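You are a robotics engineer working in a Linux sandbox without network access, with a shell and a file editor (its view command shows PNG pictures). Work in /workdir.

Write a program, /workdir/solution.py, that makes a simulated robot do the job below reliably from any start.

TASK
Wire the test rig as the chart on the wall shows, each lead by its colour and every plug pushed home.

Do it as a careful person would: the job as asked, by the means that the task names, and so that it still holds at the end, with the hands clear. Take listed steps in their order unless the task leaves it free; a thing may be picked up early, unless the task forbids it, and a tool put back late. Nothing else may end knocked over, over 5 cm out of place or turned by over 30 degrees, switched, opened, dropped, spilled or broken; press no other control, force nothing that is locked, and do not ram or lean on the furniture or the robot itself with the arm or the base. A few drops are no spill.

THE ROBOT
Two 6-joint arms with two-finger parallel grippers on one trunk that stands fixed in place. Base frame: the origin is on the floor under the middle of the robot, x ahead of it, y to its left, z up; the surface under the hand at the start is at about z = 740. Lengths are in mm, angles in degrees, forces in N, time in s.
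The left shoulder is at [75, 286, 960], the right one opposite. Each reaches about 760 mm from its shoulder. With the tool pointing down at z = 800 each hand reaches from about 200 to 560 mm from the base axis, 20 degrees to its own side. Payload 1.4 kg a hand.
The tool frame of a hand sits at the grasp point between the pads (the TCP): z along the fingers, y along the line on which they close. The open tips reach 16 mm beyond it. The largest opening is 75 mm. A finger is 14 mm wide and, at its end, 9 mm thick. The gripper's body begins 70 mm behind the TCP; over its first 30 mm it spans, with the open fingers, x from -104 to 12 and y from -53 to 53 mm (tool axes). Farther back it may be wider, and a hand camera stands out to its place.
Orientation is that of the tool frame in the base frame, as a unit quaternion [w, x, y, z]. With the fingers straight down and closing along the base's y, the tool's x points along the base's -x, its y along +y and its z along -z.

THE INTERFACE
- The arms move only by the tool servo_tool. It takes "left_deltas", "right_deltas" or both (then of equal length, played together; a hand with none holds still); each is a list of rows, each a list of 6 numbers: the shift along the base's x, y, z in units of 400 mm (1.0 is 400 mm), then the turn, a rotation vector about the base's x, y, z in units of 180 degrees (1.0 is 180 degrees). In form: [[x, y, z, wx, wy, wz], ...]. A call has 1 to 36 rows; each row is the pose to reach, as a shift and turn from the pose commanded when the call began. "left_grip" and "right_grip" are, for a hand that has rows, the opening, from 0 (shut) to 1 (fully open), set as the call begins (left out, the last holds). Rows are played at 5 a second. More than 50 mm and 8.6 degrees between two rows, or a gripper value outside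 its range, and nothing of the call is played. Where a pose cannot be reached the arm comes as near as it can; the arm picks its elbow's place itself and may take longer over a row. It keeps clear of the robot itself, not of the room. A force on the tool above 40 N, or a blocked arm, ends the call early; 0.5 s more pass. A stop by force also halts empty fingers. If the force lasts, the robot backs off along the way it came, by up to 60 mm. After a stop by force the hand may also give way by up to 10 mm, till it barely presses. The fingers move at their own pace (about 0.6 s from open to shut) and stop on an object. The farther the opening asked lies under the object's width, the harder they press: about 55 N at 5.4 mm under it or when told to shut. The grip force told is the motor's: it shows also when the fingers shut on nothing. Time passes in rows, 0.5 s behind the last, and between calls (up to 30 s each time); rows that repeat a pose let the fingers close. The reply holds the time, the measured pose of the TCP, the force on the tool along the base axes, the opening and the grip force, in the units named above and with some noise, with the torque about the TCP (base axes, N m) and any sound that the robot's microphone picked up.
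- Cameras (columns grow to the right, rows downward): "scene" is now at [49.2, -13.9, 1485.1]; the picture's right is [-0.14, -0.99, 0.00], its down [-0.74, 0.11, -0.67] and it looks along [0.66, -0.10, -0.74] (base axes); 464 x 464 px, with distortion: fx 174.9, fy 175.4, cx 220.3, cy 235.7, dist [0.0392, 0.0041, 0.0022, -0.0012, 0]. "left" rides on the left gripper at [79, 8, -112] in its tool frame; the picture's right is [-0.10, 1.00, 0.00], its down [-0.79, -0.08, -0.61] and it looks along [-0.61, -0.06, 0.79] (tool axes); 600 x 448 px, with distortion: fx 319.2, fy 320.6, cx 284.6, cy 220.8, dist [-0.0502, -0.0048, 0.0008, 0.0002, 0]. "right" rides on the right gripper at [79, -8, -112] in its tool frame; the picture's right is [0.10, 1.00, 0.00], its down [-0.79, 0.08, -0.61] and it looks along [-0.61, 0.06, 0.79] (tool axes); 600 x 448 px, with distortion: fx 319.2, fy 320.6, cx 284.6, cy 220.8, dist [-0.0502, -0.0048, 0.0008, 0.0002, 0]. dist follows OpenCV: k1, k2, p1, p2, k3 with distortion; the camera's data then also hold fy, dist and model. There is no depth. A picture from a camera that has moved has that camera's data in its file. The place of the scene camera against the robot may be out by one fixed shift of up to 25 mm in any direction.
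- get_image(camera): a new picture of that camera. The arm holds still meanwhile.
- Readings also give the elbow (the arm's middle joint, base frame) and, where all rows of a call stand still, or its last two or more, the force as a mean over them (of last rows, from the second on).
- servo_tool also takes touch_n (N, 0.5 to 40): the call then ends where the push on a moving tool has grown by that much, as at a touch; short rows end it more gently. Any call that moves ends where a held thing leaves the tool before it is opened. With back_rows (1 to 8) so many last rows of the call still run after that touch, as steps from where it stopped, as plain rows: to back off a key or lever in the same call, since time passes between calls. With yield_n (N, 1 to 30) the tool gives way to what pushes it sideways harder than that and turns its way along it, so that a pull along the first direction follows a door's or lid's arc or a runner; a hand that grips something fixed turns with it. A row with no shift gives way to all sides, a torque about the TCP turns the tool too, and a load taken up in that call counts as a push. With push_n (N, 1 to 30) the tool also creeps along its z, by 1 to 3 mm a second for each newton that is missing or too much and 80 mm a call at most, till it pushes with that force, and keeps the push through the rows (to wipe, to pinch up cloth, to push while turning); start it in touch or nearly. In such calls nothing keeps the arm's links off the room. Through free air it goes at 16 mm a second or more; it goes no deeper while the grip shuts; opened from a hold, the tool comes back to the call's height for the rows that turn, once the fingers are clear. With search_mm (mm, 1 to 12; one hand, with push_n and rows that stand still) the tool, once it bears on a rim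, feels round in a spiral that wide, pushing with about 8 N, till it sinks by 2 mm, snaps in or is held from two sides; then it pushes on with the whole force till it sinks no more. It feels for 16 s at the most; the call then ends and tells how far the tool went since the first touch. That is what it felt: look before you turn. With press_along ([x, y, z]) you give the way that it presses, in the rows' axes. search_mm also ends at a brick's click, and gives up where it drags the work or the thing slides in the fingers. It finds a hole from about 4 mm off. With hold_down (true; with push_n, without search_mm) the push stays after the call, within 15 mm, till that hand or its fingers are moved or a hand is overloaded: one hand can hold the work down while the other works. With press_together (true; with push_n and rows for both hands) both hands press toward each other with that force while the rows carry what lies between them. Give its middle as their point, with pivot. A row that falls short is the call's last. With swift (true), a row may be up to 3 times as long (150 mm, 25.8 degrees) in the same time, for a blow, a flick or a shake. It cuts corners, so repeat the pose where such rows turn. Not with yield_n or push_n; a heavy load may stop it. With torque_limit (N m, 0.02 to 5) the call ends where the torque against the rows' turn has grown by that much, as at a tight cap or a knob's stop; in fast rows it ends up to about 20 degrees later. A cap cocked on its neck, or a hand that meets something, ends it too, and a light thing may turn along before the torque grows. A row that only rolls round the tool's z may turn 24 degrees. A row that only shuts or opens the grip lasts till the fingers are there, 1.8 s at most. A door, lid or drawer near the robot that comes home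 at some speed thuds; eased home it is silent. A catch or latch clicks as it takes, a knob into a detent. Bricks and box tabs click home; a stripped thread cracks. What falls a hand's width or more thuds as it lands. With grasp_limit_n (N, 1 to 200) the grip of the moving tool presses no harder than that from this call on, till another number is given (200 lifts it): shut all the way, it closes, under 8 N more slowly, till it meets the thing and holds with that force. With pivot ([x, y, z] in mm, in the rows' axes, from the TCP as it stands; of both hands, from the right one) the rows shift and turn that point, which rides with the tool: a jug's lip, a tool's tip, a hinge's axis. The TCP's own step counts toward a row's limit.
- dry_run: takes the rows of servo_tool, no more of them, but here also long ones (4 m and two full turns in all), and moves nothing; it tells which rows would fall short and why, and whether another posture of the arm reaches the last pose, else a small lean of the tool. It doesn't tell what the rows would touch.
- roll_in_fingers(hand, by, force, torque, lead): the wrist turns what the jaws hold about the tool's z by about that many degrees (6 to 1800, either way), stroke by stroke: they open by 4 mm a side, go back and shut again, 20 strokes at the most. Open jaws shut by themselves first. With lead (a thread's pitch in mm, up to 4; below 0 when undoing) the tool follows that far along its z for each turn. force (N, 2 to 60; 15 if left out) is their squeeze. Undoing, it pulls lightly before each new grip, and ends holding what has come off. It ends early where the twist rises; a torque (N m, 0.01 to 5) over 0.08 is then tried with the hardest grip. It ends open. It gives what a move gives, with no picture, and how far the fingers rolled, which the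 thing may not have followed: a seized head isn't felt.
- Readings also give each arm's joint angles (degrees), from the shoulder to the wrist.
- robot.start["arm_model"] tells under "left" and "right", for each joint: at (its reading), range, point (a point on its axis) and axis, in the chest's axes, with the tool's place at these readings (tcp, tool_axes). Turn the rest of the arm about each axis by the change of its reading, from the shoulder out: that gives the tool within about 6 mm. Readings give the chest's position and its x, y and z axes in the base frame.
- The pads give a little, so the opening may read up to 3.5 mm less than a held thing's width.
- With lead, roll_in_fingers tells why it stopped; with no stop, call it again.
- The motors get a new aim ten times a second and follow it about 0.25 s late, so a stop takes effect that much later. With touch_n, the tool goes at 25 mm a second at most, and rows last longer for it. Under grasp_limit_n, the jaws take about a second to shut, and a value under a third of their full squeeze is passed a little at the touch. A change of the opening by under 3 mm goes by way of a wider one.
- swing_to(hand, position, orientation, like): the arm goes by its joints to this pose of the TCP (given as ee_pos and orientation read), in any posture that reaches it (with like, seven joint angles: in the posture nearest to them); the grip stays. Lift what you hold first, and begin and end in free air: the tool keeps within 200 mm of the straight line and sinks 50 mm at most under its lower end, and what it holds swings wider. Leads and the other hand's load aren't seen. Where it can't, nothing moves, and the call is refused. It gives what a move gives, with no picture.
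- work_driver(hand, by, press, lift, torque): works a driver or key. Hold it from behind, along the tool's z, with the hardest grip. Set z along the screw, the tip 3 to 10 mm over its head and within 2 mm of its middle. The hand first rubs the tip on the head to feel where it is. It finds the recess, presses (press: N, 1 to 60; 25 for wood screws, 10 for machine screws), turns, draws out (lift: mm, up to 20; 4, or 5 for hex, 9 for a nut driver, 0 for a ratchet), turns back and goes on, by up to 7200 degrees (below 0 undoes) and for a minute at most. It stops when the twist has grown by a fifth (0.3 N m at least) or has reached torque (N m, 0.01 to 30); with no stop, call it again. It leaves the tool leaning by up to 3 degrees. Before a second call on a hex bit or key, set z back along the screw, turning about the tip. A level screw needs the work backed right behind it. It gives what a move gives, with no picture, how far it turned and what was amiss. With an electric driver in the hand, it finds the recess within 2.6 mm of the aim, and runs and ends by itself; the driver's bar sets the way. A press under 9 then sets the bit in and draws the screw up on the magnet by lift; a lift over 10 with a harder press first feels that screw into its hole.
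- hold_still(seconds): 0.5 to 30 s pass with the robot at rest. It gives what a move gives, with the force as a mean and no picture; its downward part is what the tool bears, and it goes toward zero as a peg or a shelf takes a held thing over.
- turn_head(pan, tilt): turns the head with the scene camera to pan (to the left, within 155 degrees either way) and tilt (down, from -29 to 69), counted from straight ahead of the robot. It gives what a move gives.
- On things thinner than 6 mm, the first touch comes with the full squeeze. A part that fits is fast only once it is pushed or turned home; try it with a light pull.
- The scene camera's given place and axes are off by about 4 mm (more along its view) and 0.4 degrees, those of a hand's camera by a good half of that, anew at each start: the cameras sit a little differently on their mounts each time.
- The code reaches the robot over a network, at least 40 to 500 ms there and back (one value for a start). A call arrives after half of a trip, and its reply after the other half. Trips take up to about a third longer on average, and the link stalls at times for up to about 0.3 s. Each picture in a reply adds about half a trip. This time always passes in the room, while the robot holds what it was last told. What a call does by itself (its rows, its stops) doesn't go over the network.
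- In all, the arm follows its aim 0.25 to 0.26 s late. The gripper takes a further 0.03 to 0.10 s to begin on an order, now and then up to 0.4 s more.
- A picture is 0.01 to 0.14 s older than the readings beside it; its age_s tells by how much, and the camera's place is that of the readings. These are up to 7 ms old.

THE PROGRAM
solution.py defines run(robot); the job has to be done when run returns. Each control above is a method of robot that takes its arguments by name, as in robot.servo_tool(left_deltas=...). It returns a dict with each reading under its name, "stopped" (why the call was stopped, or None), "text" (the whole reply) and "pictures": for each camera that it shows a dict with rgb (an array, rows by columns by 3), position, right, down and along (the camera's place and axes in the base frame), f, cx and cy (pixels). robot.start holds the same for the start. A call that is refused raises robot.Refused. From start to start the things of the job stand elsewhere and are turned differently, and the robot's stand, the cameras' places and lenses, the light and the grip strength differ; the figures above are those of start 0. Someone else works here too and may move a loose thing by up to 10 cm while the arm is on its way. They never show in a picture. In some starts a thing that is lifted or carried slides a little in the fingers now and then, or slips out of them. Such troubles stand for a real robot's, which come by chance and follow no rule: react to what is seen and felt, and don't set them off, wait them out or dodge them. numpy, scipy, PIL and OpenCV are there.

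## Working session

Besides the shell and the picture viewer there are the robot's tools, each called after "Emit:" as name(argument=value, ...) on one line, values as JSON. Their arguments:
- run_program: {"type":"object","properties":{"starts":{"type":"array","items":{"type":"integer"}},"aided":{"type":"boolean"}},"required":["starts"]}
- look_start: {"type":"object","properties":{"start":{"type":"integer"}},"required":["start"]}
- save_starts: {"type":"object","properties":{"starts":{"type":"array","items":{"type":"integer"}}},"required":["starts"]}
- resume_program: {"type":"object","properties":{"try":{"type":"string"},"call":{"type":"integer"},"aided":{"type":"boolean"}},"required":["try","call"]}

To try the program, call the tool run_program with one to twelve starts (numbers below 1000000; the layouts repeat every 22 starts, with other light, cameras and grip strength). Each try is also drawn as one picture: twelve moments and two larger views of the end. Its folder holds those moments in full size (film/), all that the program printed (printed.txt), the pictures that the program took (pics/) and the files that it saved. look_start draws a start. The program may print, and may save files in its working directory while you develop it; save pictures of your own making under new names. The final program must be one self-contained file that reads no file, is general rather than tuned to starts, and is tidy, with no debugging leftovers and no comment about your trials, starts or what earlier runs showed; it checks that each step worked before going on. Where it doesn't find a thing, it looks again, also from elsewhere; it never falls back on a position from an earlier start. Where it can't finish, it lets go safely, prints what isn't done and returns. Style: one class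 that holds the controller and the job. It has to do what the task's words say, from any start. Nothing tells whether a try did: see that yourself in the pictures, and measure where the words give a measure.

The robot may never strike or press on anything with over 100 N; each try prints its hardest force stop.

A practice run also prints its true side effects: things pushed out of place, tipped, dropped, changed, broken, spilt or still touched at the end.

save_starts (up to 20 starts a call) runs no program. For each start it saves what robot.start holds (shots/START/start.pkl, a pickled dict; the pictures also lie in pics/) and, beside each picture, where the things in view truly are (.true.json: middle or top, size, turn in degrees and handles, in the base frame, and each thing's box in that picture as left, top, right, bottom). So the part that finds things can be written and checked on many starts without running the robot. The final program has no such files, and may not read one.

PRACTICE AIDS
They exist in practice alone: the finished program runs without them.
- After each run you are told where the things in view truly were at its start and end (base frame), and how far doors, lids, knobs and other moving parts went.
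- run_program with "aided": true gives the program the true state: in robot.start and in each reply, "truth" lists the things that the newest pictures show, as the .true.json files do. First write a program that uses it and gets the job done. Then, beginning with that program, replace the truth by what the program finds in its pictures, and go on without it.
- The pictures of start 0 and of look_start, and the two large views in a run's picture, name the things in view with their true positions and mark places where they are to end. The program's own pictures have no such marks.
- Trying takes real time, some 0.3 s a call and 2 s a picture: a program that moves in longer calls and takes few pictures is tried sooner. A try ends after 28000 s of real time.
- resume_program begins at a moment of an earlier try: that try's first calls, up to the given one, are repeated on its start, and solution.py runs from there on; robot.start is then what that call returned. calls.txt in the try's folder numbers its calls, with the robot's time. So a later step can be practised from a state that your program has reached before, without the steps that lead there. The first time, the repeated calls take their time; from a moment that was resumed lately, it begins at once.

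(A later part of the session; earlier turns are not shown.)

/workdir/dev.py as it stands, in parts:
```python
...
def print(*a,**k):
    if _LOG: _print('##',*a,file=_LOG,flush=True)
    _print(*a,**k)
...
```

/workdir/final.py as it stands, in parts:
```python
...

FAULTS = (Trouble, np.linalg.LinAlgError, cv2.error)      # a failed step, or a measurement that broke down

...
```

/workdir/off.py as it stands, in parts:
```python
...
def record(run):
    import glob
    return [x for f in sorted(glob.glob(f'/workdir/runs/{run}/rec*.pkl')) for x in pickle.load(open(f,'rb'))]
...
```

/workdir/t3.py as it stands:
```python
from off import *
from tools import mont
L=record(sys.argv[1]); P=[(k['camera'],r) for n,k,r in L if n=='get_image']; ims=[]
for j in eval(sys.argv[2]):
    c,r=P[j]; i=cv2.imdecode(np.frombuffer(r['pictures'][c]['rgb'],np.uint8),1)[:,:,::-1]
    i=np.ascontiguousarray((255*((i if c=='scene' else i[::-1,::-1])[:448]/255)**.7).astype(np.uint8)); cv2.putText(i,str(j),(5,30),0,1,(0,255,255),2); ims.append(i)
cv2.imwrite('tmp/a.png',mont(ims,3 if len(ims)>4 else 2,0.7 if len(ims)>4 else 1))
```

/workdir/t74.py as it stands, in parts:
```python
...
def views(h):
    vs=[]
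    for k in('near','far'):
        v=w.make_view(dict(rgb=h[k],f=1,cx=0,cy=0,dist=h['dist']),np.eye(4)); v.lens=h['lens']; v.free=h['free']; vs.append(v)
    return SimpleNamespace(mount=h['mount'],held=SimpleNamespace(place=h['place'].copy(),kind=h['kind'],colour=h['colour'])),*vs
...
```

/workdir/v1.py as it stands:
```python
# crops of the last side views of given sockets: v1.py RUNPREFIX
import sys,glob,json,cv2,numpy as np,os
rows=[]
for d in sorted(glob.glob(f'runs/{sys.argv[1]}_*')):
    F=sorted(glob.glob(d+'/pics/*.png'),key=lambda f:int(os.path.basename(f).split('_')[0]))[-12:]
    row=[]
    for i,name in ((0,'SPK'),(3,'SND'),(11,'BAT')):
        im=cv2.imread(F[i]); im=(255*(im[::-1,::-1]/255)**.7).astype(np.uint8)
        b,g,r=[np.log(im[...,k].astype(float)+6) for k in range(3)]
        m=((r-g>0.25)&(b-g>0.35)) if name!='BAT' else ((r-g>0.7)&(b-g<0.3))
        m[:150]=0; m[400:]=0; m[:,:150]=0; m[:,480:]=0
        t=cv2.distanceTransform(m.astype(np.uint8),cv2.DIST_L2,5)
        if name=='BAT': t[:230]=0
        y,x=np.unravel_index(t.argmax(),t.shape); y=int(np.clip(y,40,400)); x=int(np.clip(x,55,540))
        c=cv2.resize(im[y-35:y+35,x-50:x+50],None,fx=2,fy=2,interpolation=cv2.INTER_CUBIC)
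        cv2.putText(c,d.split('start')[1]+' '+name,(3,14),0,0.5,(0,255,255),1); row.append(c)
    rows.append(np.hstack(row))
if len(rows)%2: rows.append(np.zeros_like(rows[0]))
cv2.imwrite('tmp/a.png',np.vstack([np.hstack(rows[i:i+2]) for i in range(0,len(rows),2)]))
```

Emit:
run_program(starts=[308,310,312,314,316,319,321,322,324,326,327,328], aided=true)

```text
start 308: the program ran to its end; ended at 875 s after 395 calls; force stops 0; side effects: none; picture: runs/050_start308/film.png
truly, at the start (base frame, mm): red lead middle [342.0, 127.0, 743.0]; red plug middle [334.0, 302.0, 746.0], turned 2.0 degrees; red plug middle [350.0, -47.0, 746.0], turned -178.0 degrees; yellow lead middle [383.0, 130.0, 743.0]; yellow plug middle [369.0, 306.0, 746.0], turned 5.0 degrees; yellow plug middle [397.0, -46.0, 746.0], turned -175.0 degrees; blue lead middle [479.0, 110.0, 743.0]; blue plug middle [479.0, 286.0, 746.0], turned 0.0 degrees; blue plug middle [478.0, -67.0, 746.0], turned 180.0 degrees; green lead middle [313.0, -274.0, 743.0]; green plug middle [295.0, -98.0, 746.0], turned 6.0 degrees; green plug middle [330.0, -450.0, 746.0], turned -174.0 degrees; white lead middle [394.0, -335.0, 743.0]; white plug middle [411.0, -161.0, 746.0], turned -6.0 degrees; white plug middle [377.0, -509.0, 746.0], turned 174.0 degrees; purple lead middle [457.0, -314.0, 743.0]
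truly, at the end (base frame, mm): red lead middle [475.0, 145.0, 771.0]; red plug middle [543.0, 272.0, 782.0], turned -90.0 degrees; red plug middle [544.0, 20.0, 782.0], turned -90.0 degrees; yellow lead middle [482.0, 60.0, 773.0]; yellow plug middle [545.0, 190.0, 782.0], turned -90.0 degrees; yellow plug middle [545.0, -59.0, 782.0], turned -91.0 degrees; blue lead middle [455.0, 46.0, 762.0]; blue plug middle [545.0, 108.0, 782.0], turned -90.0 degrees; blue plug middle [545.0, -20.0, 782.0], turned -90.0 degrees; green lead middle [458.0, -224.0, 765.0]; green plug middle [546.0, -140.0, 782.0], turned -90.0 degrees; green plug middle [545.0, -308.0, 782.0], turned -90.0 degrees; white lead middle [466.0, -287.0, 765.0]; white plug middle [543.0, -180.0, 782.0], turned -89.0 degrees; white plug middle [544.0, -390.0, 782.0], turned -90.0 degrees; purple lead middle [479.0, -346.0, 767.0]
All plugs are home.
clock 874.8 calls 395 pics 114 real 836

start 310: the program ran to its end; ended at 862 s after 405 calls; force stops 0; side effects: none; picture: runs/050_start310/film.png
truly, at the start (base frame, mm): red lead middle [259.0, 123.0, 743.0]; red plug middle [268.0, 297.0, 746.0], turned -3.0 degrees; red plug middle [249.0, -52.0, 746.0], turned 177.0 degrees; yellow lead middle [406.0, 112.0, 743.0]; yellow plug middle [447.0, 284.0, 746.0], turned -12.0 degrees; yellow plug middle [362.0, -58.0, 746.0], turned 166.0 degrees; blue lead middle [425.0, 128.0, 743.0]; blue plug middle [405.0, 302.0, 746.0], turned 6.0 degrees; blue plug middle [450.0, -47.0, 746.0], turned -173.0 degrees; green lead middle [268.0, -301.0, 743.0]; green plug middle [251.0, -125.0, 746.0], turned 5.0 degrees; green plug middle [284.0, -477.0, 746.0], turned -175.0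 degrees; white lead middle [362.0, -317.0, 743.0]; white plug middle [369.0, -142.0, 746.0], turned -2.0 degrees; white plug middle [354.0, -491.0, 746.0], turned 178.0 degrees; purple lead middle [443.0, -307.0, 743.0]
truly, at the end (base frame, mm): red lead middle [427.0, 147.0, 771.0]; red plug middle [493.0, 273.0, 782.0], turned -91.0 degrees; red plug middle [494.0, 20.0, 782.0], turned -91.0 degrees; yellow lead middle [428.0, 66.0, 767.0]; yellow plug middle [495.0, 190.0, 782.0], turned -90.0 degrees; yellow plug middle [495.0, -59.0, 783.0], turned -92.0 degrees; blue lead middle [405.0, 48.0, 762.0]; blue plug middle [495.0, 108.0, 782.0], turned -90.0 degrees; blue plug middle [495.0, -20.0, 782.0], turned -91.0 degrees; green lead middle [408.0, -225.0, 764.0]; green plug middle [495.0, -140.0, 782.0], turned -89.0 degrees; green plug middle [496.0, -308.0, 782.0], turned -90.0 degrees; white lead middle [416.0, -287.0, 766.0]; white plug middle [493.0, -180.0, 782.0], turned -90.0 degrees; white plug middle [494.0, -390.0, 782.0], turned -90.0 degrees; purple lead middle [429.0, -347.0, 767.0]
All plugs are home.
clock 861.4 calls 405 pics 114 real 875

start 312: the program ran to its end; ended at 953 s after 433 calls; force stops 1, the hardest at 40 N; side effects: none; picture: runs/050_start312/film.png
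truly, at the start (base frame, mm): red lead middle [295.0, 68.0, 743.0]; red plug middle [267.0, 241.0, 746.0], turned 9.0 degrees; red plug middle [323.0, -104.0, 746.0], turned -171.0 degrees; yellow lead middle [357.0, 83.0, 743.0]; yellow plug middle [354.0, 259.0, 746.0], turned 1.0 degrees; yellow plug middle [360.0, -94.0, 746.0], turned -179.0 degrees; blue lead middle [414.0, 93.0, 743.0]; blue plug middle [426.0, 269.0, 746.0], turned -4.0 degrees; blue plug middle [403.0, -83.0, 746.0], turned 176.0 degrees; green lead middle [277.0, -340.0, 743.0]; green plug middle [248.0, -166.0, 746.0], turned 9.0 degrees; green plug middle [306.0, -514.0, 746.0], turned -171.0 degrees; white lead middle [352.0, -343.0, 743.0]; white plug middle [343.0, -169.0, 746.0], turned 3.0 degrees; white plug middle [361.0, -517.0, 746.0], turned -177.0 degrees; purple lead middle [445.0, -332.0, 743.0]
truly, at the end (base frame, mm): red lead middle [425.0, 95.0, 771.0]; red plug middle [494.0, 222.0, 782.0], turned -90.0 degrees; red plug middle [494.0, -30.0, 782.0], turned -90.0 degrees; yellow lead middle [432.0, 10.0, 772.0]; yellow plug middle [494.0, 140.0, 782.0], turned -90.0 degrees; yellow plug middle [494.0, -110.0, 782.0], turned -91.0 degrees; blue lead middle [406.0, -2.0, 761.0]; blue plug middle [495.0, 58.0, 782.0], turned -90.0 degrees; blue plug middle [495.0, -70.0, 782.0], turned -90.0 degrees; green lead middle [408.0, -274.0, 764.0]; green plug middle [495.0, -190.0, 782.0], turned -90.0 degrees; green plug middle [495.0, -358.0, 782.0], turned -91.0 degrees; white lead middle [416.0, -337.0, 764.0]; white plug middle [493.0, -230.0, 782.0], turned -90.0 degrees; white plug middle [493.0, -440.0, 782.0], turned -91.0 degrees; purple lead middle [429.0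, -396.0, 766.0]
red plug for BATTERY: the arm was stopped: stopped in row 1 (left hand): the force on the tool passed its limit at 40 N (the readings are from after the stop); the commanded pose is now the measured one
All plugs are home.
clock 953.1 calls 433 pics 122 real 911

start 314: the program ran to its end; ended at 1248 s after 559 calls; force stops 1, the hardest at 40 N; side effects: none; picture: runs/050_start314/film.png
truly, at the start (base frame, mm): red lead middle [207.0, 88.0, 743.0]; red plug middle [210.0, 263.0, 746.0], turned -1.0 degrees; red plug middle [204.0, -87.0, 746.0], turned 179.0 degrees; yellow lead middle [282.0, 66.0, 743.0]; yellow plug middle [269.0, 241.0, 746.0], turned 4.0 degrees; yellow plug middle [295.0, -111.0, 746.0], turned -176.0 degrees; blue lead middle [340.0, 83.0, 743.0]; blue plug middle [325.0, 258.0, 746.0], turned 5.0 degrees; blue plug middle [355.0, -93.0, 746.0], turned -175.0 degrees; green lead middle [211.0, -357.0, 743.0]; green plug middle [196.0, -181.0, 746.0], turned 5.0 degrees; green plug middle [226.0, -533.0, 746.0], turned -175.0 degrees; white lead middle [303.0, -402.0, 743.0]; white plug middle [311.0, -228.0, 746.0], turned -2.0 degrees; white plug middle [296.0, -576.0, 746.0], turned 178.0 degrees; purple lead middle [380.0, -396.0, 743.0]
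truly, at the end (base frame, mm): red lead middle [377.0, 95.0, 774.0]; red plug middle [444.0, 222.0, 783.0], turned -90.0 degrees; red plug middle [443.0, -30.0, 782.0], turned -90.0 degrees; yellow lead middle [377.0, 15.0, 771.0]; yellow plug middle [445.0, 140.0, 782.0], turned -90.0 degrees; yellow plug middle [445.0, -110.0, 782.0], turned -90.0 degrees; blue lead middle [355.0, -3.0, 762.0]; blue plug middle [445.0, 58.0, 782.0], turned -90.0 degrees; blue plug middle [445.0, -70.0, 782.0], turned -90.0 degrees; green lead middle [359.0, -274.0, 764.0]; green plug middle [445.0, -190.0, 782.0], turned -90.0 degrees; green plug middle [446.0, -358.0, 782.0], turned -90.0 degrees; white lead middle [367.0, -337.0, 765.0]; white plug middle [443.0, -230.0, 782.0], turned -90.0 degrees; white plug middle [444.0, -440.0, 782.0], turned -90.0 degrees; purple lead middle [379.0, -397.0, 767.0]
red plug for POWER: the fingers did not shut on the red lead alone
While leaning the hand: the arm was stopped: stopped in row 5 (right hand): the force on the tool passed its limit at 40 N (the readings are from after the stop); the commanded pose is now the measured one
All plugs are home.
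clock 1248.3 calls 559 pics 152 real 1116

start 316: the program ran to its end; ended at 850 s after 427 calls; force stops 0; side effects: none; picture: runs/050_start316/film.png
truly, at the start (base frame, mm): red lead middle [269.0, -11.0, 743.0]; red plug middle [239.0, 161.0, 746.0], turned 10.0 degrees; red plug middle [300.0, -183.0, 746.0], turned -170.0 degrees; yellow lead middle [400.0, 81.0, 744.0]; yellow plug middle [461.0, 245.0, 746.0], turned -16.0 degrees; yellow plug middle [355.0, -87.0, 746.0], turned 174.0 degrees; blue lead middle [426.0, 86.0, 743.0]; blue plug middle [401.0, 262.0, 746.0], turned 1.0 degrees; blue plug middle [448.0, -90.0, 746.0], turned -177.0 degrees; green lead middle [276.0, -389.0, 743.0]; green plug middle [252.0, -214.0, 746.0], turned 8.0 degrees; green plug middle [300.0, -564.0, 746.0], turned -172.0 degrees; white lead middle [456.0, -357.0, 743.0]; white plug middle [438.0, -183.0, 746.0], turned 6.0 degrees; white plug middle [473.0, -530.0, 746.0], turned -174.0 degrees; purple lead middle [408.0, -302.0, 743.0]
truly, at the end (base frame, mm): red lead middle [426.0, 97.0, 773.0]; red plug middle [493.0, 222.0, 783.0], turned -91.0 degrees; red plug middle [494.0, -29.0, 782.0], turned -92.0 degrees; yellow lead middle [427.0, 16.0, 769.0]; yellow plug middle [495.0, 140.0, 782.0], turned -90.0 degrees; yellow plug middle [495.0, -109.0, 782.0], turned -91.0 degrees; blue lead middle [405.0, 1.0, 761.0]; blue plug middle [495.0, 59.0, 782.0], turned -90.0 degrees; blue plug middle [495.0, -70.0, 782.0], turned -90.0 degrees; green lead middle [408.0, -274.0, 764.0]; green plug middle [495.0, -190.0, 783.0], turned -89.0 degrees; green plug middle [495.0, -357.0, 782.0], turned -91.0 degrees; white lead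 middle [418.0, -336.0, 763.0]; white plug middle [493.0, -230.0, 782.0], turned -89.0 degrees; white plug middle [493.0, -440.0, 782.0], turned -91.0 degrees; purple lead middle [429.0, -397.0, 766.0]
white plug for CAMERA: the fingers did not shut on the white lead alone
All plugs are home.
clock 849.5 calls 427 pics 122 real 893

start 319: the program ran to its end; ended at 945 s after 472 calls; force stops 0; side effects: none; picture: runs/050_start319/film.png
truly, at the start (base frame, mm): red lead middle [215.0, 160.0, 743.0]; red plug middle [188.0, 333.0, 746.0], turned 9.0 degrees; red plug middle [243.0, -12.0, 746.0], turned -171.0 degrees; yellow lead middle [277.0, 156.0, 743.0]; yellow plug middle [277.0, 333.0, 746.0], turned 0.0 degrees; yellow plug middle [277.0, -20.0, 746.0], turned 180.0 degrees; blue lead middle [398.0, 122.0, 743.0]; blue plug middle [394.0, 298.0, 746.0], turned 1.0 degrees; blue plug middle [401.0, -55.0, 746.0], turned -179.0 degrees; green lead middle [213.0, -274.0, 743.0]; green plug middle [188.0, -99.0, 746.0], turned 8.0 degrees; green plug middle [237.0, -448.0, 746.0], turned -172.0 degrees; white lead middle [274.0, -263.0, 743.0]; white plug middle [265.0, -89.0, 746.0], turned 3.0 degrees; white plug middle [284.0, -437.0, 746.0], turned -177.0 degrees; purple lead middle [351.0, -270.0, 743.0]
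truly, at the end (base frame, mm): red lead middle [375.0, 194.0, 771.0]; red plug middle [443.0, 321.0, 782.0], turned -88.0 degrees; red plug middle [444.0, 70.0, 782.0], turned -91.0 degrees; yellow lead middle [382.0, 110.0, 773.0]; yellow plug middle [445.0, 240.0, 782.0], turned -90.0 degrees; yellow plug middle [445.0, -9.0, 783.0], turned -91.0 degrees; blue lead middle [355.0, 97.0, 761.0]; blue plug middle [445.0, 158.0, 782.0], turned -90.0 degrees; blue plug middle [445.0, 30.0, 782.0], turned -90.0 degrees; green lead middle [358.0, -175.0, 765.0]; green plug middle [445.0, -90.0, 782.0], turned -89.0 degrees; green plug middle [445.0, -258.0, 782.0], turned -90.0 degrees; white lead middle [366.0, -238.0, 765.0]; white plug middle [443.0, -131.0, 782.0], turned -89.0 degrees; white plug middle [443.0, -340.0, 782.0], turned -91.0 degrees; purple lead middle [379.0, -297.0, 768.0]
All plugs are home.
clock 944.6 calls 472 pics 138 real 958

start 321: the program ran to its end; ended at 876 s after 436 calls; force stops 0; side effects: none; picture: runs/050_start321/film.png
truly, at the start (base frame, mm): red lead middle [217.0, 39.0, 743.0]; red plug middle [224.0, 214.0, 746.0], turned -2.0 degrees; red plug middle [210.0, -136.0, 746.0], turned 178.0 degrees; yellow lead middle [287.0, 107.0, 743.0]; yellow plug middle [275.0, 283.0, 746.0], turned 4.0 degrees; yellow plug middle [299.0, -69.0, 746.0], turned -176.0 degrees; blue lead middle [394.0, 117.0, 743.0]; blue plug middle [391.0, 293.0, 746.0], turned 1.0 degrees; blue plug middle [396.0, -59.0, 746.0], turned -179.0 degrees; green lead middle [233.0, -334.0, 743.0]; green plug middle [256.0, -159.0, 746.0], turned -8.0 degrees; white lead middle [283.0, -335.0, 743.0]; white plug middle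 [313.0, -163.0, 746.0], turned -10.0 degrees; white plug middle [253.0, -507.0, 746.0], turned 170.0 degrees; purple lead middle [372.0, -332.0, 743.0]; purple plug middle [366.0, -156.0, 746.0], turned 2.0 degrees
truly, at the end (base frame, mm): red lead middle [377.0, 145.0, 772.0]; red plug middle [444.0, 272.0, 782.0], turned -90.0 degrees; red plug middle [444.0, 20.0, 782.0], turned -90.0 degrees; yellow lead middle [377.0, 65.0, 770.0]; yellow plug middle [445.0, 190.0, 782.0], turned -89.0 degrees; yellow plug middle [445.0, -60.0, 782.0], turned -90.0 degrees; blue lead middle [355.0, 49.0, 760.0]; blue plug middle [445.0, 108.0, 781.0], turned -90.0 degrees; blue plug middle [445.0, -20.0, 782.0], turned -90.0 degrees; green lead middle [358.0, -225.0, 763.0]; green plug middle [445.0, -140.0, 781.0], turned -90.0 degrees; green plug middle [446.0, -308.0, 782.0], turned -90.0 degrees; white lead middle [366.0, -287.0, 765.0]; white plug middle [443.0, -180.0, 782.0], turned -89.0 degrees; white plug middle [443.0, -390.0, 782.0], turned -91.0 degrees; purple lead middle [380.0, -346.0, 767.0]
All plugs are home.
clock 875.8 calls 436 pics 125 real 820

start 322: the program ran to its end; ended at 934 s after 456 calls; force stops 0; side effects: none; picture: runs/050_start322/film.png
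truly, at the start (base frame, mm): red lead middle [199.0, 175.0, 743.0]; red plug middle [211.0, 349.0, 746.0], turned -4.0 degrees; red plug middle [186.0, 1.0, 746.0], turned 176.0 degrees; yellow lead middle [360.0, 115.0, 744.0]; yellow plug middle [312.0, 285.0, 746.0], turned 16.0 degrees; yellow plug middle [408.0, -55.0, 746.0], turned -164.0 degrees; blue lead middle [371.0, 163.0, 743.0]; blue plug middle [387.0, 339.0, 746.0], turned -5.0 degrees; blue plug middle [354.0, -12.0, 746.0], turned 177.0 degrees; green lead middle [240.0, -270.0, 743.0]; green plug middle [228.0, -93.0, 746.0], turned 4.0 degrees; green plug middle [252.0, -446.0, 746.0], turned -176.0 degrees; white lead middle [306.0, -232.0, 743.0]; white plug middle [303.0, -57.0, 746.0], turned 1.0 degrees; white plug middle [308.0, -406.0, 746.0], turned -179.0 degrees; purple lead middle [351.0, -294.0, 743.0]
truly, at the end (base frame, mm): red lead middle [376.0, 194.0, 774.0]; red plug middle [443.0, 321.0, 783.0], turned -88.0 degrees; red plug middle [443.0, 70.0, 783.0], turned -91.0 degrees; yellow lead middle [378.0, 115.0, 770.0]; yellow plug middle [445.0, 240.0, 782.0], turned -91.0 degrees; yellow plug middle [445.0, -9.0, 782.0], turned -91.0 degrees; blue lead middle [358.0, 105.0, 761.0]; blue plug middle [445.0, 158.0, 782.0], turned -90.0 degrees; blue plug middle [445.0, 30.0, 782.0], turned -91.0 degrees; green lead middle [358.0, -176.0, 764.0]; green plug middle [445.0, -90.0, 782.0], turned -89.0 degrees; green plug middle [445.0, -258.0, 782.0], turned -89.0 degrees; white lead middle [366.0, -237.0, 764.0]; white plug middle [443.0, -130.0, 782.0], turned -90.0 degrees; white plug middle [443.0, -340.0, 782.0], turned -90.0 degrees; purple lead middle [379.0,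 -297.0, 767.0]
All plugs are home.
clock 933.5 calls 456 pics 128 real 947

start 324: the program ran to its end; ended at 1018 s after 477 calls; force stops 0; side effects: none; picture: runs/050_start324/film.png
truly, at the start (base frame, mm): red lead middle [207.0, 85.0, 743.0]; red plug middle [219.0, 259.0, 746.0], turned -4.0 degrees; red plug middle [194.0, -90.0, 746.0], turned 176.0 degrees; yellow lead middle [290.0, 142.0, 743.0]; yellow plug middle [313.0, 316.0, 746.0], turned -7.0 degrees; yellow plug middle [267.0, -34.0, 746.0], turned 173.0 degrees; blue lead middle [399.0, 124.0, 743.0]; blue plug middle [410.0, 300.0, 746.0], turned -4.0 degrees; blue plug middle [387.0, -52.0, 746.0], turned 176.0 degrees; green lead middle [230.0, -343.0, 743.0]; green plug middle [243.0, -167.0, 746.0], turned -4.0 degrees; white lead middle [365.0, -236.0, 744.0]; white plug middle [317.0, -69.0, 746.0], turned 16.0 degrees; white plug middle [415.0, -403.0, 747.0], turned -163.0 degrees; purple lead middle [382.0, -319.0, 743.0]; purple plug middle [382.0, -144.0, 746.0], turned 1.0 degrees
truly, at the end (base frame, mm): red lead middle [377.0, 145.0, 773.0]; red plug middle [444.0, 272.0, 782.0], turned -90.0 degrees; red plug middle [444.0, 20.0, 782.0], turned -90.0 degrees; yellow lead middle [377.0, 65.0, 771.0]; yellow plug middle [445.0, 190.0, 782.0], turned -89.0 degrees; yellow plug middle [445.0, -59.0, 782.0], turned -91.0 degrees; blue lead middle [355.0, 46.0, 761.0]; blue plug middle [445.0, 108.0, 782.0], turned -90.0 degrees; blue plug middle [445.0, -20.0, 782.0], turned -90.0 degrees; green lead middle [359.0, -223.0, 764.0]; green plug middle [445.0, -140.0, 782.0], turned -90.0 degrees; green plug middle [445.0, -308.0, 783.0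], turned -89.0 degrees; white lead middle [367.0, -287.0, 763.0]; white plug middle [444.0, -180.0, 782.0], turned -90.0 degrees; white plug middle [444.0, -390.0, 782.0], turned -90.0 degrees; purple lead middle [381.0, -347.0, 764.0]
green plug for SERVO: the fingers did not shut on the green plug alone
All plugs are home.
clock 1017.5 calls 477 pics 135 real 933

start 326: the program ran to its end; ended at 874 s after 455 calls; force stops 0; side effects: none; picture: runs/050_start326/film.png
truly, at the start (base frame, mm): red lead middle [309.0, -20.0, 743.0]; red plug middle [314.0, 154.0, 746.0], turned -2.0 degrees; red plug middle [304.0, -195.0, 746.0], turned 178.0 degrees; yellow lead middle [342.0, 63.0, 743.0]; yellow plug middle [333.0, 239.0, 746.0], turned 3.0 degrees; yellow plug middle [350.0, -114.0, 746.0], turned -177.0 degrees; blue lead middle [462.0, -39.0, 743.0]; blue plug middle [453.0, 138.0, 746.0], turned 3.0 degrees; blue plug middle [472.0, -215.0, 746.0], turned -177.0 degrees; green lead middle [270.0, -325.0, 743.0]; green plug middle [244.0, -150.0, 746.0], turned 8.0 degrees; green plug middle [295.0, -500.0, 746.0], turned -172.0 degrees; white lead middle [396.0, -384.0, 743.0]; white plug middle [355.0, -215.0, 746.0], turned 11.0 degrees; white plug middle [442.0, -553.0, 746.0], turned -166.0 degrees; purple lead middle [397.0, -291.0, 743.0]
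truly, at the end (base frame, mm): red lead middle [427.0, 96.0, 772.0]; red plug middle [494.0, 222.0, 782.0], turned -89.0 degrees; red plug middle [493.0, -29.0, 783.0], turned -92.0 degrees; yellow lead middle [425.0, 15.0, 772.0]; yellow plug middle [495.0, 140.0, 782.0], turned -89.0 degrees; yellow plug middle [495.0, -109.0, 783.0], turned -92.0 degrees; blue lead middle [405.0, -3.0, 761.0]; blue plug middle [495.0, 58.0, 782.0], turned -90.0 degrees; blue plug middle [495.0, -70.0, 782.0], turned -91.0 degrees; green lead middle [408.0, -274.0, 765.0]; green plug middle [495.0, -190.0, 782.0], turned -89.0 degrees; green plug middle [495.0, -358.0, 782.0], turned -91.0 degrees; white lead middle [421.0, -342.0, 763.0]; white plug middle [493.0, -230.0, 782.0], turned -90.0 degrees; white plug middle [493.0, -440.0, 782.0], turned -89.0 degrees; purple lead middle [430.0, -394.0, 764.0]
white plug for USB: the white plug does not sit right in the fingers
All plugs are home.
clock 874.4 calls 455 pics 134 real 869

start 327: the program ran to its end; ended at 1064 s after 533 calls; force stops 0; side effects: none; picture: runs/050_start327/film.png
truly, at the start (base frame, mm): red lead middle [227.0, 189.0, 743.0]; red plug middle [244.0, 363.0, 746.0], turned -6.0 degrees; red plug middle [210.0, 15.0, 746.0], turned 174.0 degrees; yellow lead middle [355.0, 115.0, 747.0]; yellow plug middle [310.0, 287.0, 746.0], turned 15.0 degrees; yellow plug middle [399.0, -55.0, 746.0], turned -165.0 degrees; blue lead middle [369.0, 192.0, 743.0]; blue plug middle [356.0, 368.0, 746.0], turned 4.0 degrees; blue plug middle [381.0, 16.0, 746.0], turned -176.0 degrees; green lead middle [218.0, -258.0, 743.0]; green plug middle [248.0, -84.0, 746.0], turned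 -9.0 degrees; green plug middle [189.0, -432.0, 746.0], turned 171.0 degrees; white lead middle [304.0, -178.0, 743.0]; white plug middle [327.0, -5.0, 746.0], turned -7.0 degrees; white plug middle [281.0, -351.0, 746.0], turned 173.0 degrees; purple lead middle [355.0, -250.0, 743.0]
truly, at the end (base frame, mm): red lead middle [377.0, 195.0, 773.0]; red plug middle [443.0, 322.0, 783.0], turned -89.0 degrees; red plug middle [444.0, 70.0, 782.0], turned -91.0 degrees; yellow lead middle [390.0, 113.0, 756.0]; yellow plug middle [445.0, 240.0, 782.0], turned -90.0 degrees; yellow plug middle [444.0, -11.0, 781.0], turned -86.0 degrees; blue lead middle [357.0, 103.0, 762.0]; blue plug middle [445.0, 159.0, 782.0], turned -91.0 degrees; blue plug middle [445.0, 30.0, 782.0], turned -91.0 degrees; green lead middle [359.0, -174.0, 764.0]; green plug middle [445.0, -90.0, 782.0], turned -90.0 degrees; green plug middle [445.0, -258.0, 783.0], turned -90.0 degrees; white lead middle [367.0, -237.0, 763.0]; white plug middle [443.0, -130.0, 783.0], turned -89.0 degrees; white plug middle [444.0, -340.0, 782.0], turned -90.0 degrees; purple lead middle [379.0, -296.0, 764.0]
blue plug for A: something keeps the fingers from the blue plug
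blue plug for A: the fingers did not get around the blue plug
blue plug for A: something keeps the fingers from the blue plug
All plugs are home.
clock 1063.8 calls 533 pics 159 real 1038

start 328: the program ran to its end; ended at 1090 s after 503 calls; force stops 0; side effects: none; picture: runs/050_start328/film.png
truly, at the start (base frame, mm): red lead middle [241.0, 193.0, 743.0]; red plug middle [252.0, 368.0, 746.0], turned -4.0 degrees; red plug middle [230.0, 19.0, 746.0], turned 176.0 degrees; yellow lead middle [194.0, 86.0, 743.0]; yellow plug middle [204.0, 262.0, 746.0], turned -3.0 degrees; yellow plug middle [184.0, -90.0, 746.0], turned 177.0 degrees; blue lead middle [324.0, 154.0, 743.0]; blue plug middle [345.0, 329.0, 746.0], turned -7.0 degrees; blue plug middle [302.0, -22.0, 746.0], turned 173.0 degrees; green lead middle [240.0, -246.0, 743.0]; green plug middle [254.0, -70.0, 746.0], turned -5.0 degrees; green plug middle [226.0, -422.0, 746.0], turned 175.0 degrees; white lead middle [333.0, -187.0, 743.0]; white plug middle [345.0, -13.0, 746.0], turned -4.0 degrees; white plug middle [321.0, -361.0, 746.0], turned 176.0 degrees; purple lead middle [407.0, -185.0, 743.0]
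truly, at the end (base frame, mm): red lead middle [378.0, 196.0, 768.0]; red plug middle [443.0, 322.0, 781.0], turned -89.0 degrees; red plug middle [444.0, 71.0, 782.0], turned -91.0 degrees; yellow lead middle [377.0, 114.0, 772.0]; yellow plug middle [445.0, 240.0, 782.0], turned -90.0 degrees; yellow plug middle [445.0, -10.0, 782.0], turned -91.0 degrees; blue lead middle [355.0, 98.0, 761.0]; blue plug middle [445.0, 158.0, 782.0], turned -90.0 degrees; blue plug middle [445.0, 31.0, 782.0], turned -91.0 degrees; green lead middle [358.0, -176.0, 768.0]; green plug middle [445.0, -90.0, 782.0], turned -89.0 degrees; green plug middle [446.0, -258.0, 782.0], turned -90.0 degrees; white lead middle [366.0, -237.0, 764.0]; white plug middle [443.0, -130.0, 782.0], turned -89.0 degrees; white plug middle [444.0, -340.0, 782.0], turned -90.0 degrees; purple lead middle [382.0, -294.0, 768.0]
yellow plug for B: the yellow plug is out of reach
yellow plug for JOYSTICK: the yellow plug did not go into JOYSTICK
All plugs are home.
clock 1090.0 calls 503 pics 143 real 973
```

```bash
cd /workdir; awk '/===== blue A/{p=1} /===== blue SONAR|===== purple/{p=0} p' runs/050_start327/log.txt | cut -c1-150 | head -40; grep " gap B " runs/050_start327/log.txt | cut -c1-170; echo; grep -B9 "## red plug" runs/050_start312/log.txt | cut -c1-150; grep " gap B \| gap JOY" runs/050_start312/log.txt | cut -c1-170
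```

```text
 150/ 46 ===== blue A clock 295.3 real 349
 152/ 47 seen blue [-75 66] [('[-68 28]', -66, '[1.10 0.00]')]
 152/ 47 taking blue left [0 -45 0] 
 154/ 48   hover None
 156/ 49   at [-68.4 28.4 -36.2] -67 0.66 miss [7.5 3.8 24.8]
 158/ 50   at [-67.8 28.5 -34.2] -65 0.91 miss [10.2 1.0 12.2]
## blue plug for A: something keeps the fingers from the blue plug
 159/ 50 ===== blue A clock 311.7 real 366
 162/ 51 seen blue [-68 28] [('[-68 29]', -65, '[1.09 0.00]')]
 162/ 51 taking blue left [0 -45 0] 
 164/ 52   hover ('[-68.0 27.4 -36.0]', -65, '[0.95 0.83]')
 166/ 53   at [-68.8 28.1 -34.1] -64 0.93 miss [3.3 1.9 16.7]
 168/ 54   at [-68.6 27.9 -34.1] -64 0.95 miss [5.8 2.8 9.7]
 170/ 55   at [-68.1 28.3 -34.4] -64 0.97 miss [1.3 0.1 13.3]
 172/ 56   at [-67.5 28.5 -34.0] -64 0.91 miss [4.6 3.4 7.9]
 174/ 57   at [-68.5 28.4 -33.8] -64 0.94 miss [2.2 -1.0 11.7]
 175/ 57   astray [-16.9 12.2 -21.7 3.1 4.0 0.5]
 178/ 58   at [-68.1 28.1 -34.0] -64 0.89 miss [5.6 2.0 6.7]
## blue plug for A: the fingers did not get around the blue plug
 180/ 58 ===== red BATTERY clock 344.1 real 405
 183/ 59 seen red [-213 413] [('[-199 364]', 98, '[1.05 0.00]')]
 185/ 60 taking red left [0 -15 0] ('to', '[-120 372]', 40, True)
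 187/ 61   hover ('[-201.5 365.6 -37.4]', 101, '[1.09 0.85]')
 189/ 62   at [-201.7 365.3 -36.7] 102 0.68 miss [0.9 4.5 11.6]
 191/ 63   at [-201.3 365.4 -36.5] 101 0.8 miss [0.9 4.4 1.3]
 193/ 63   width 11.4 49.0
 198/ 64   hover ('[-122.3 370.9 -36.6]', 63, '[1.04 0.75]')
 200/ 65   at [-122.3 370.4 -36.1] 64 0.78 miss [0.4 -1.5 3.7]
 202/ 66   at [-122.8 371.2 -36.8] 64 0.67 miss [0.9 1.6 1.0]
 204/ 66   width 11.5 49.8
 207/ 67   rig 0.64 286 [1.0 -1.2] [-1.2 1.1 -1.0 0.3 0.2 0.0]
 209/ 68   rig 0.66 220 [-0.2 0.6 0.1 0.1 -0.0 0.1]
 209/ 68   held 1.0 42 [-0.2 0.9 0.9]
 209/ 68   before [-5.8 -0.9 2.7]
 210/ 68   push 0.0 [0.8 -1.2 3.9] T[431 321 786] -89.0 89
 214/ 68   trimmed [0.5 0.0 3.4] T[431 322 786] -89.0 89
 215/ 68   push 3.5 [3.3 -0.2 4.9] T[434 322 788] -89.0 89
 216/ 68   push 3.5 [7.3 -0.5 -0.5] T[439 322 783] -89.0 87
 217/ 68   heard snap
 217/ 68   push 17.5 [12.7 0.2 -0.5] T[443 322 783] -89.0 87
  97/ 32   gap B [(0.5, 0.64), (0.5, 0.64), (0.6, 0.66), (6.5, 0.43), (10.8, 0.45)] cover 0.99 rig 0.82 T[445 -9 782] -92.0 90
 522/153   gap B [(1.4, 0.61), (1.5, 0.6), (1.3, 0.62), (4.1, 0.42), (11.2, 0.35)] cover 0.97 rig 0.6 T[444 -11 781] -86.0 92

 136/ 40   push 3.5 [16.7 1.4 -0.3] T[494 -110 782] -91.0 90
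 141/ 41   gap B [(0.6, 0.47), (0.5, 0.49), (0.8, 0.48), (3.5, 0.34), (11.6, 0.39)] cover 0.99 rig 0.74 T[494 -110 782] -91.0 90
 141/ 41   inspect B [-20 -23 -78] 0.74 277 [0.3 -1.1 1.3 -0.2 -0.2 -0.1]
 141/ 41 ===== red BATTERY clock 300.6 real 340
 143/ 42 seen red [-240 392] [('[-240 391]', 99, '[1.07 0.00]')]
 145/ 43 taking red left [0 0 0] ('to', '[-120 372]', 40, True)
 147/ 44   hover ('[-241.9 393.3 -37.4]', 99, '[1.14 0.88]')
 149/ 45   at [-242.4 393.9 -37.2] 99 0.83 miss [0.0 2.5 12.2]
 151/ 46   at [-242.5 394.5 -37.1] 100 0.79 miss [0.4 2.2 2.6]
## red plug for BATTERY: the arm was stopped: stopped in row 1 (left hand): the force on the tool passed its limit at 40 N (the readings are from afte
 113/ 34   gap JOYSTICK [(1.1, 0.61), (1.3, 0.6), (1.7, 0.49), (2.2, 0.49), (12.5, 0.4)] cover 0.97 rig 0.65 T[494 140 782] -90.0 90
 141/ 41   gap B [(0.6, 0.47), (0.5, 0.49), (0.8, 0.48), (3.5, 0.34), (11.6, 0.39)] cover 0.99 rig 0.74 T[494 -110 782] -91.0 90
 422/116   gap B [(0.6, 0.52), (0.5, 0.48), (0.7, 0.56), (5.1, 0.33), (11.5, 0.37)] cover 0.98 rig 0.76 T[494 -110 782] -91.0 90
 430/120   gap JOYSTICK [(0.8, 0.67), (1.0, 0.66), (1.3, 0.58), (2.4, 0.48), (8.1, 0.41)] cover 0.97 rig 0.61 T[494 140 782] -90.0 90
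```

```bash
cd /workdir && python t3.py 050_start327 "[47,48,50,54]"; python - <<'E'
from off import *
L=record('050_start327')
for i in (155,157,165,167,169,171,173,174,175,177):
    n,k,r=L[i]
    if n=='servo_tool': print(i,r['left_ee_pos'],r['left_ft_force'],r['left_torque'],[(t['centre'],t['yaw']) for t in r.get('truth',[]) if t['name']=='yellow plug' and abs(t['centre'][1])<60])
L=record('050_start312')
for i in (148,150,152):
    n,k,r=L[i]; print(i,n,r['left_ee_pos'],r['left_ft_force'],r['left_grip_width'],k.get('left_grip'),len(k.get('left_deltas',[])))
E
```

```text
155 [390.0, -6.5, 771.8] [-1.7, 0.0, 6.2] [0.08, -0.08, 0.05] [([445.0, -10.0, 780.0], -89.0)]
157 [389.6, -9.6, 760.4] [-2.4, 1.0, 4.9] [0.09, -0.06, 0.08] [([444.0, -11.0, 780.0], -87.0)]
165 [385.3, -5.3, 766.3] [0.9, 0.7, 3.1] [0.01, -0.05, -0.02] [([444.0, -11.0, 781.0], -86.0)]
167 [387.3, -7.3, 758.3] [-1.7, 0.8, 5.5] [0.05, -0.12, 0.02] [([444.0, -11.0, 780.0], -86.0)]
169 [384.3, -2.9, 762.6] [1.7, -1.8, -1.6] [0.03, -0.08, 0.01] [([444.0, -11.0, 781.0], -87.0)]
171 [388.8, -4.0, 756.4] [-2.6, 0.9, 5.9] [0.04, -0.15, 0.06] [([444.0, -11.0, 780.0], -86.0)]
173 [381.9, -5.0, 761.1] [3.0, -1.1, -1.2] [-0.02, -0.1, -0.04] [([444.0, -11.0, 781.0], -87.0)]
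175 [386.7, -6.3, 754.7] [-0.1, 1.4, 6.4] [0.03, -0.13, 0.05] [([444.0, -11.0, 780.0], -86.0)]
177 [386.7, -5.8, 754.3] [-1.1, 1.0, 5.3] [0.03, -0.16, 0.01] [([444.0, -11.0, 780.0], -86.0)]
148 servo_tool [262.9, 240.3, 764.9] [1.0, -1.0, 2.1] 26.0 None 8
150 servo_tool [263.5, 241.1, 755.1] [-0.1, -0.5, 10.8] 26.0 None 5
152 servo_tool [263.5, 241.0, 755.3] [1.5, 0.0, 5.4] 26.0 None 2
```

View /workdir/tmp/a.png

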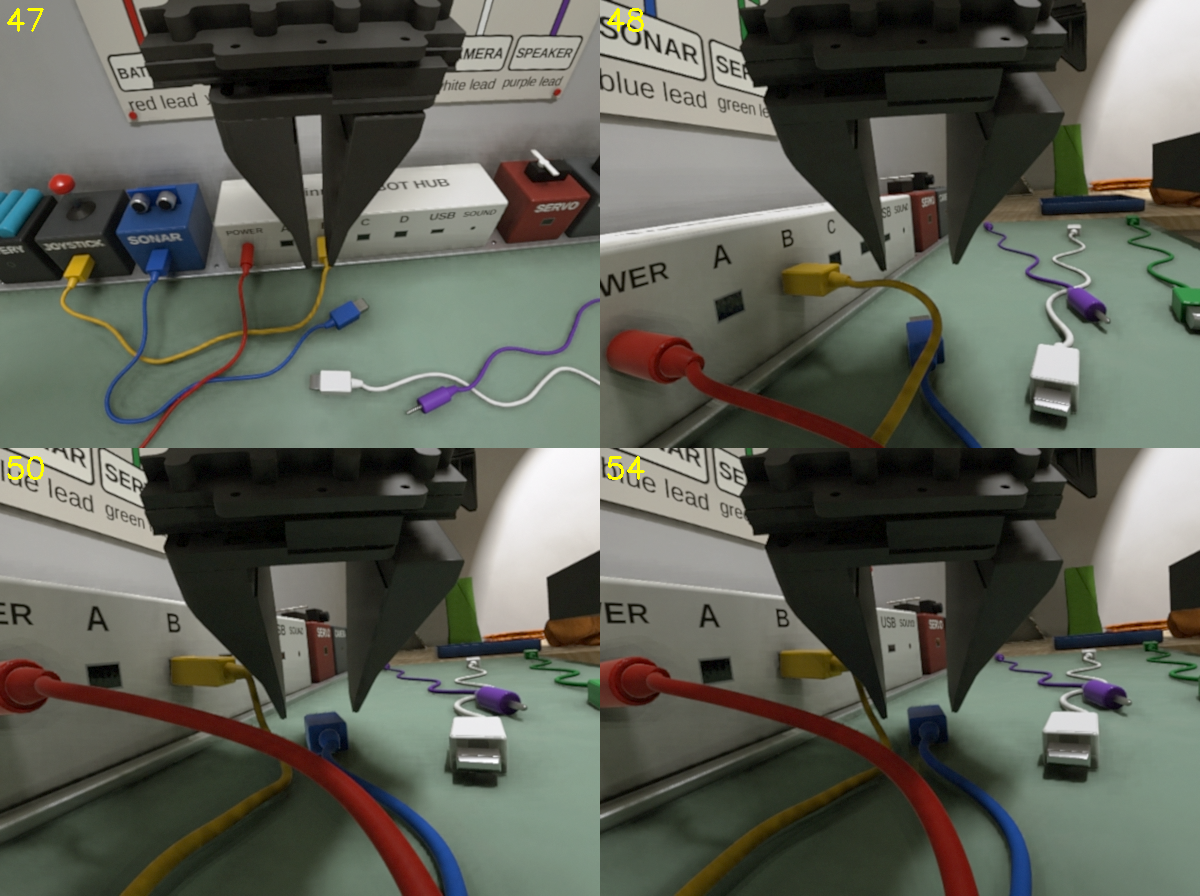

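```bash
cd /workdir && sed -i 's/^FAULTS = (Trouble, np.linalg.LinAlgError, cv2.error) /FAULTS = (Trouble, ValueError, cv2.error) /' part1.py && python -c "import numpy as np; print(issubclass(np.linalg.LinAlgError, ValueError))" && grep -n "^FAULTS" part1.py && python fin.py && cp final.py solution.py && cp final.py old/final_051.py && grep -c "# dev\|self.note" solution.py
```

```text
True
97:FAULTS = (Trouble, ValueError, cv2.error)      # a failed step, or a measurement that broke down
1941 lines; over 100: 105 over 110: 0
0
```

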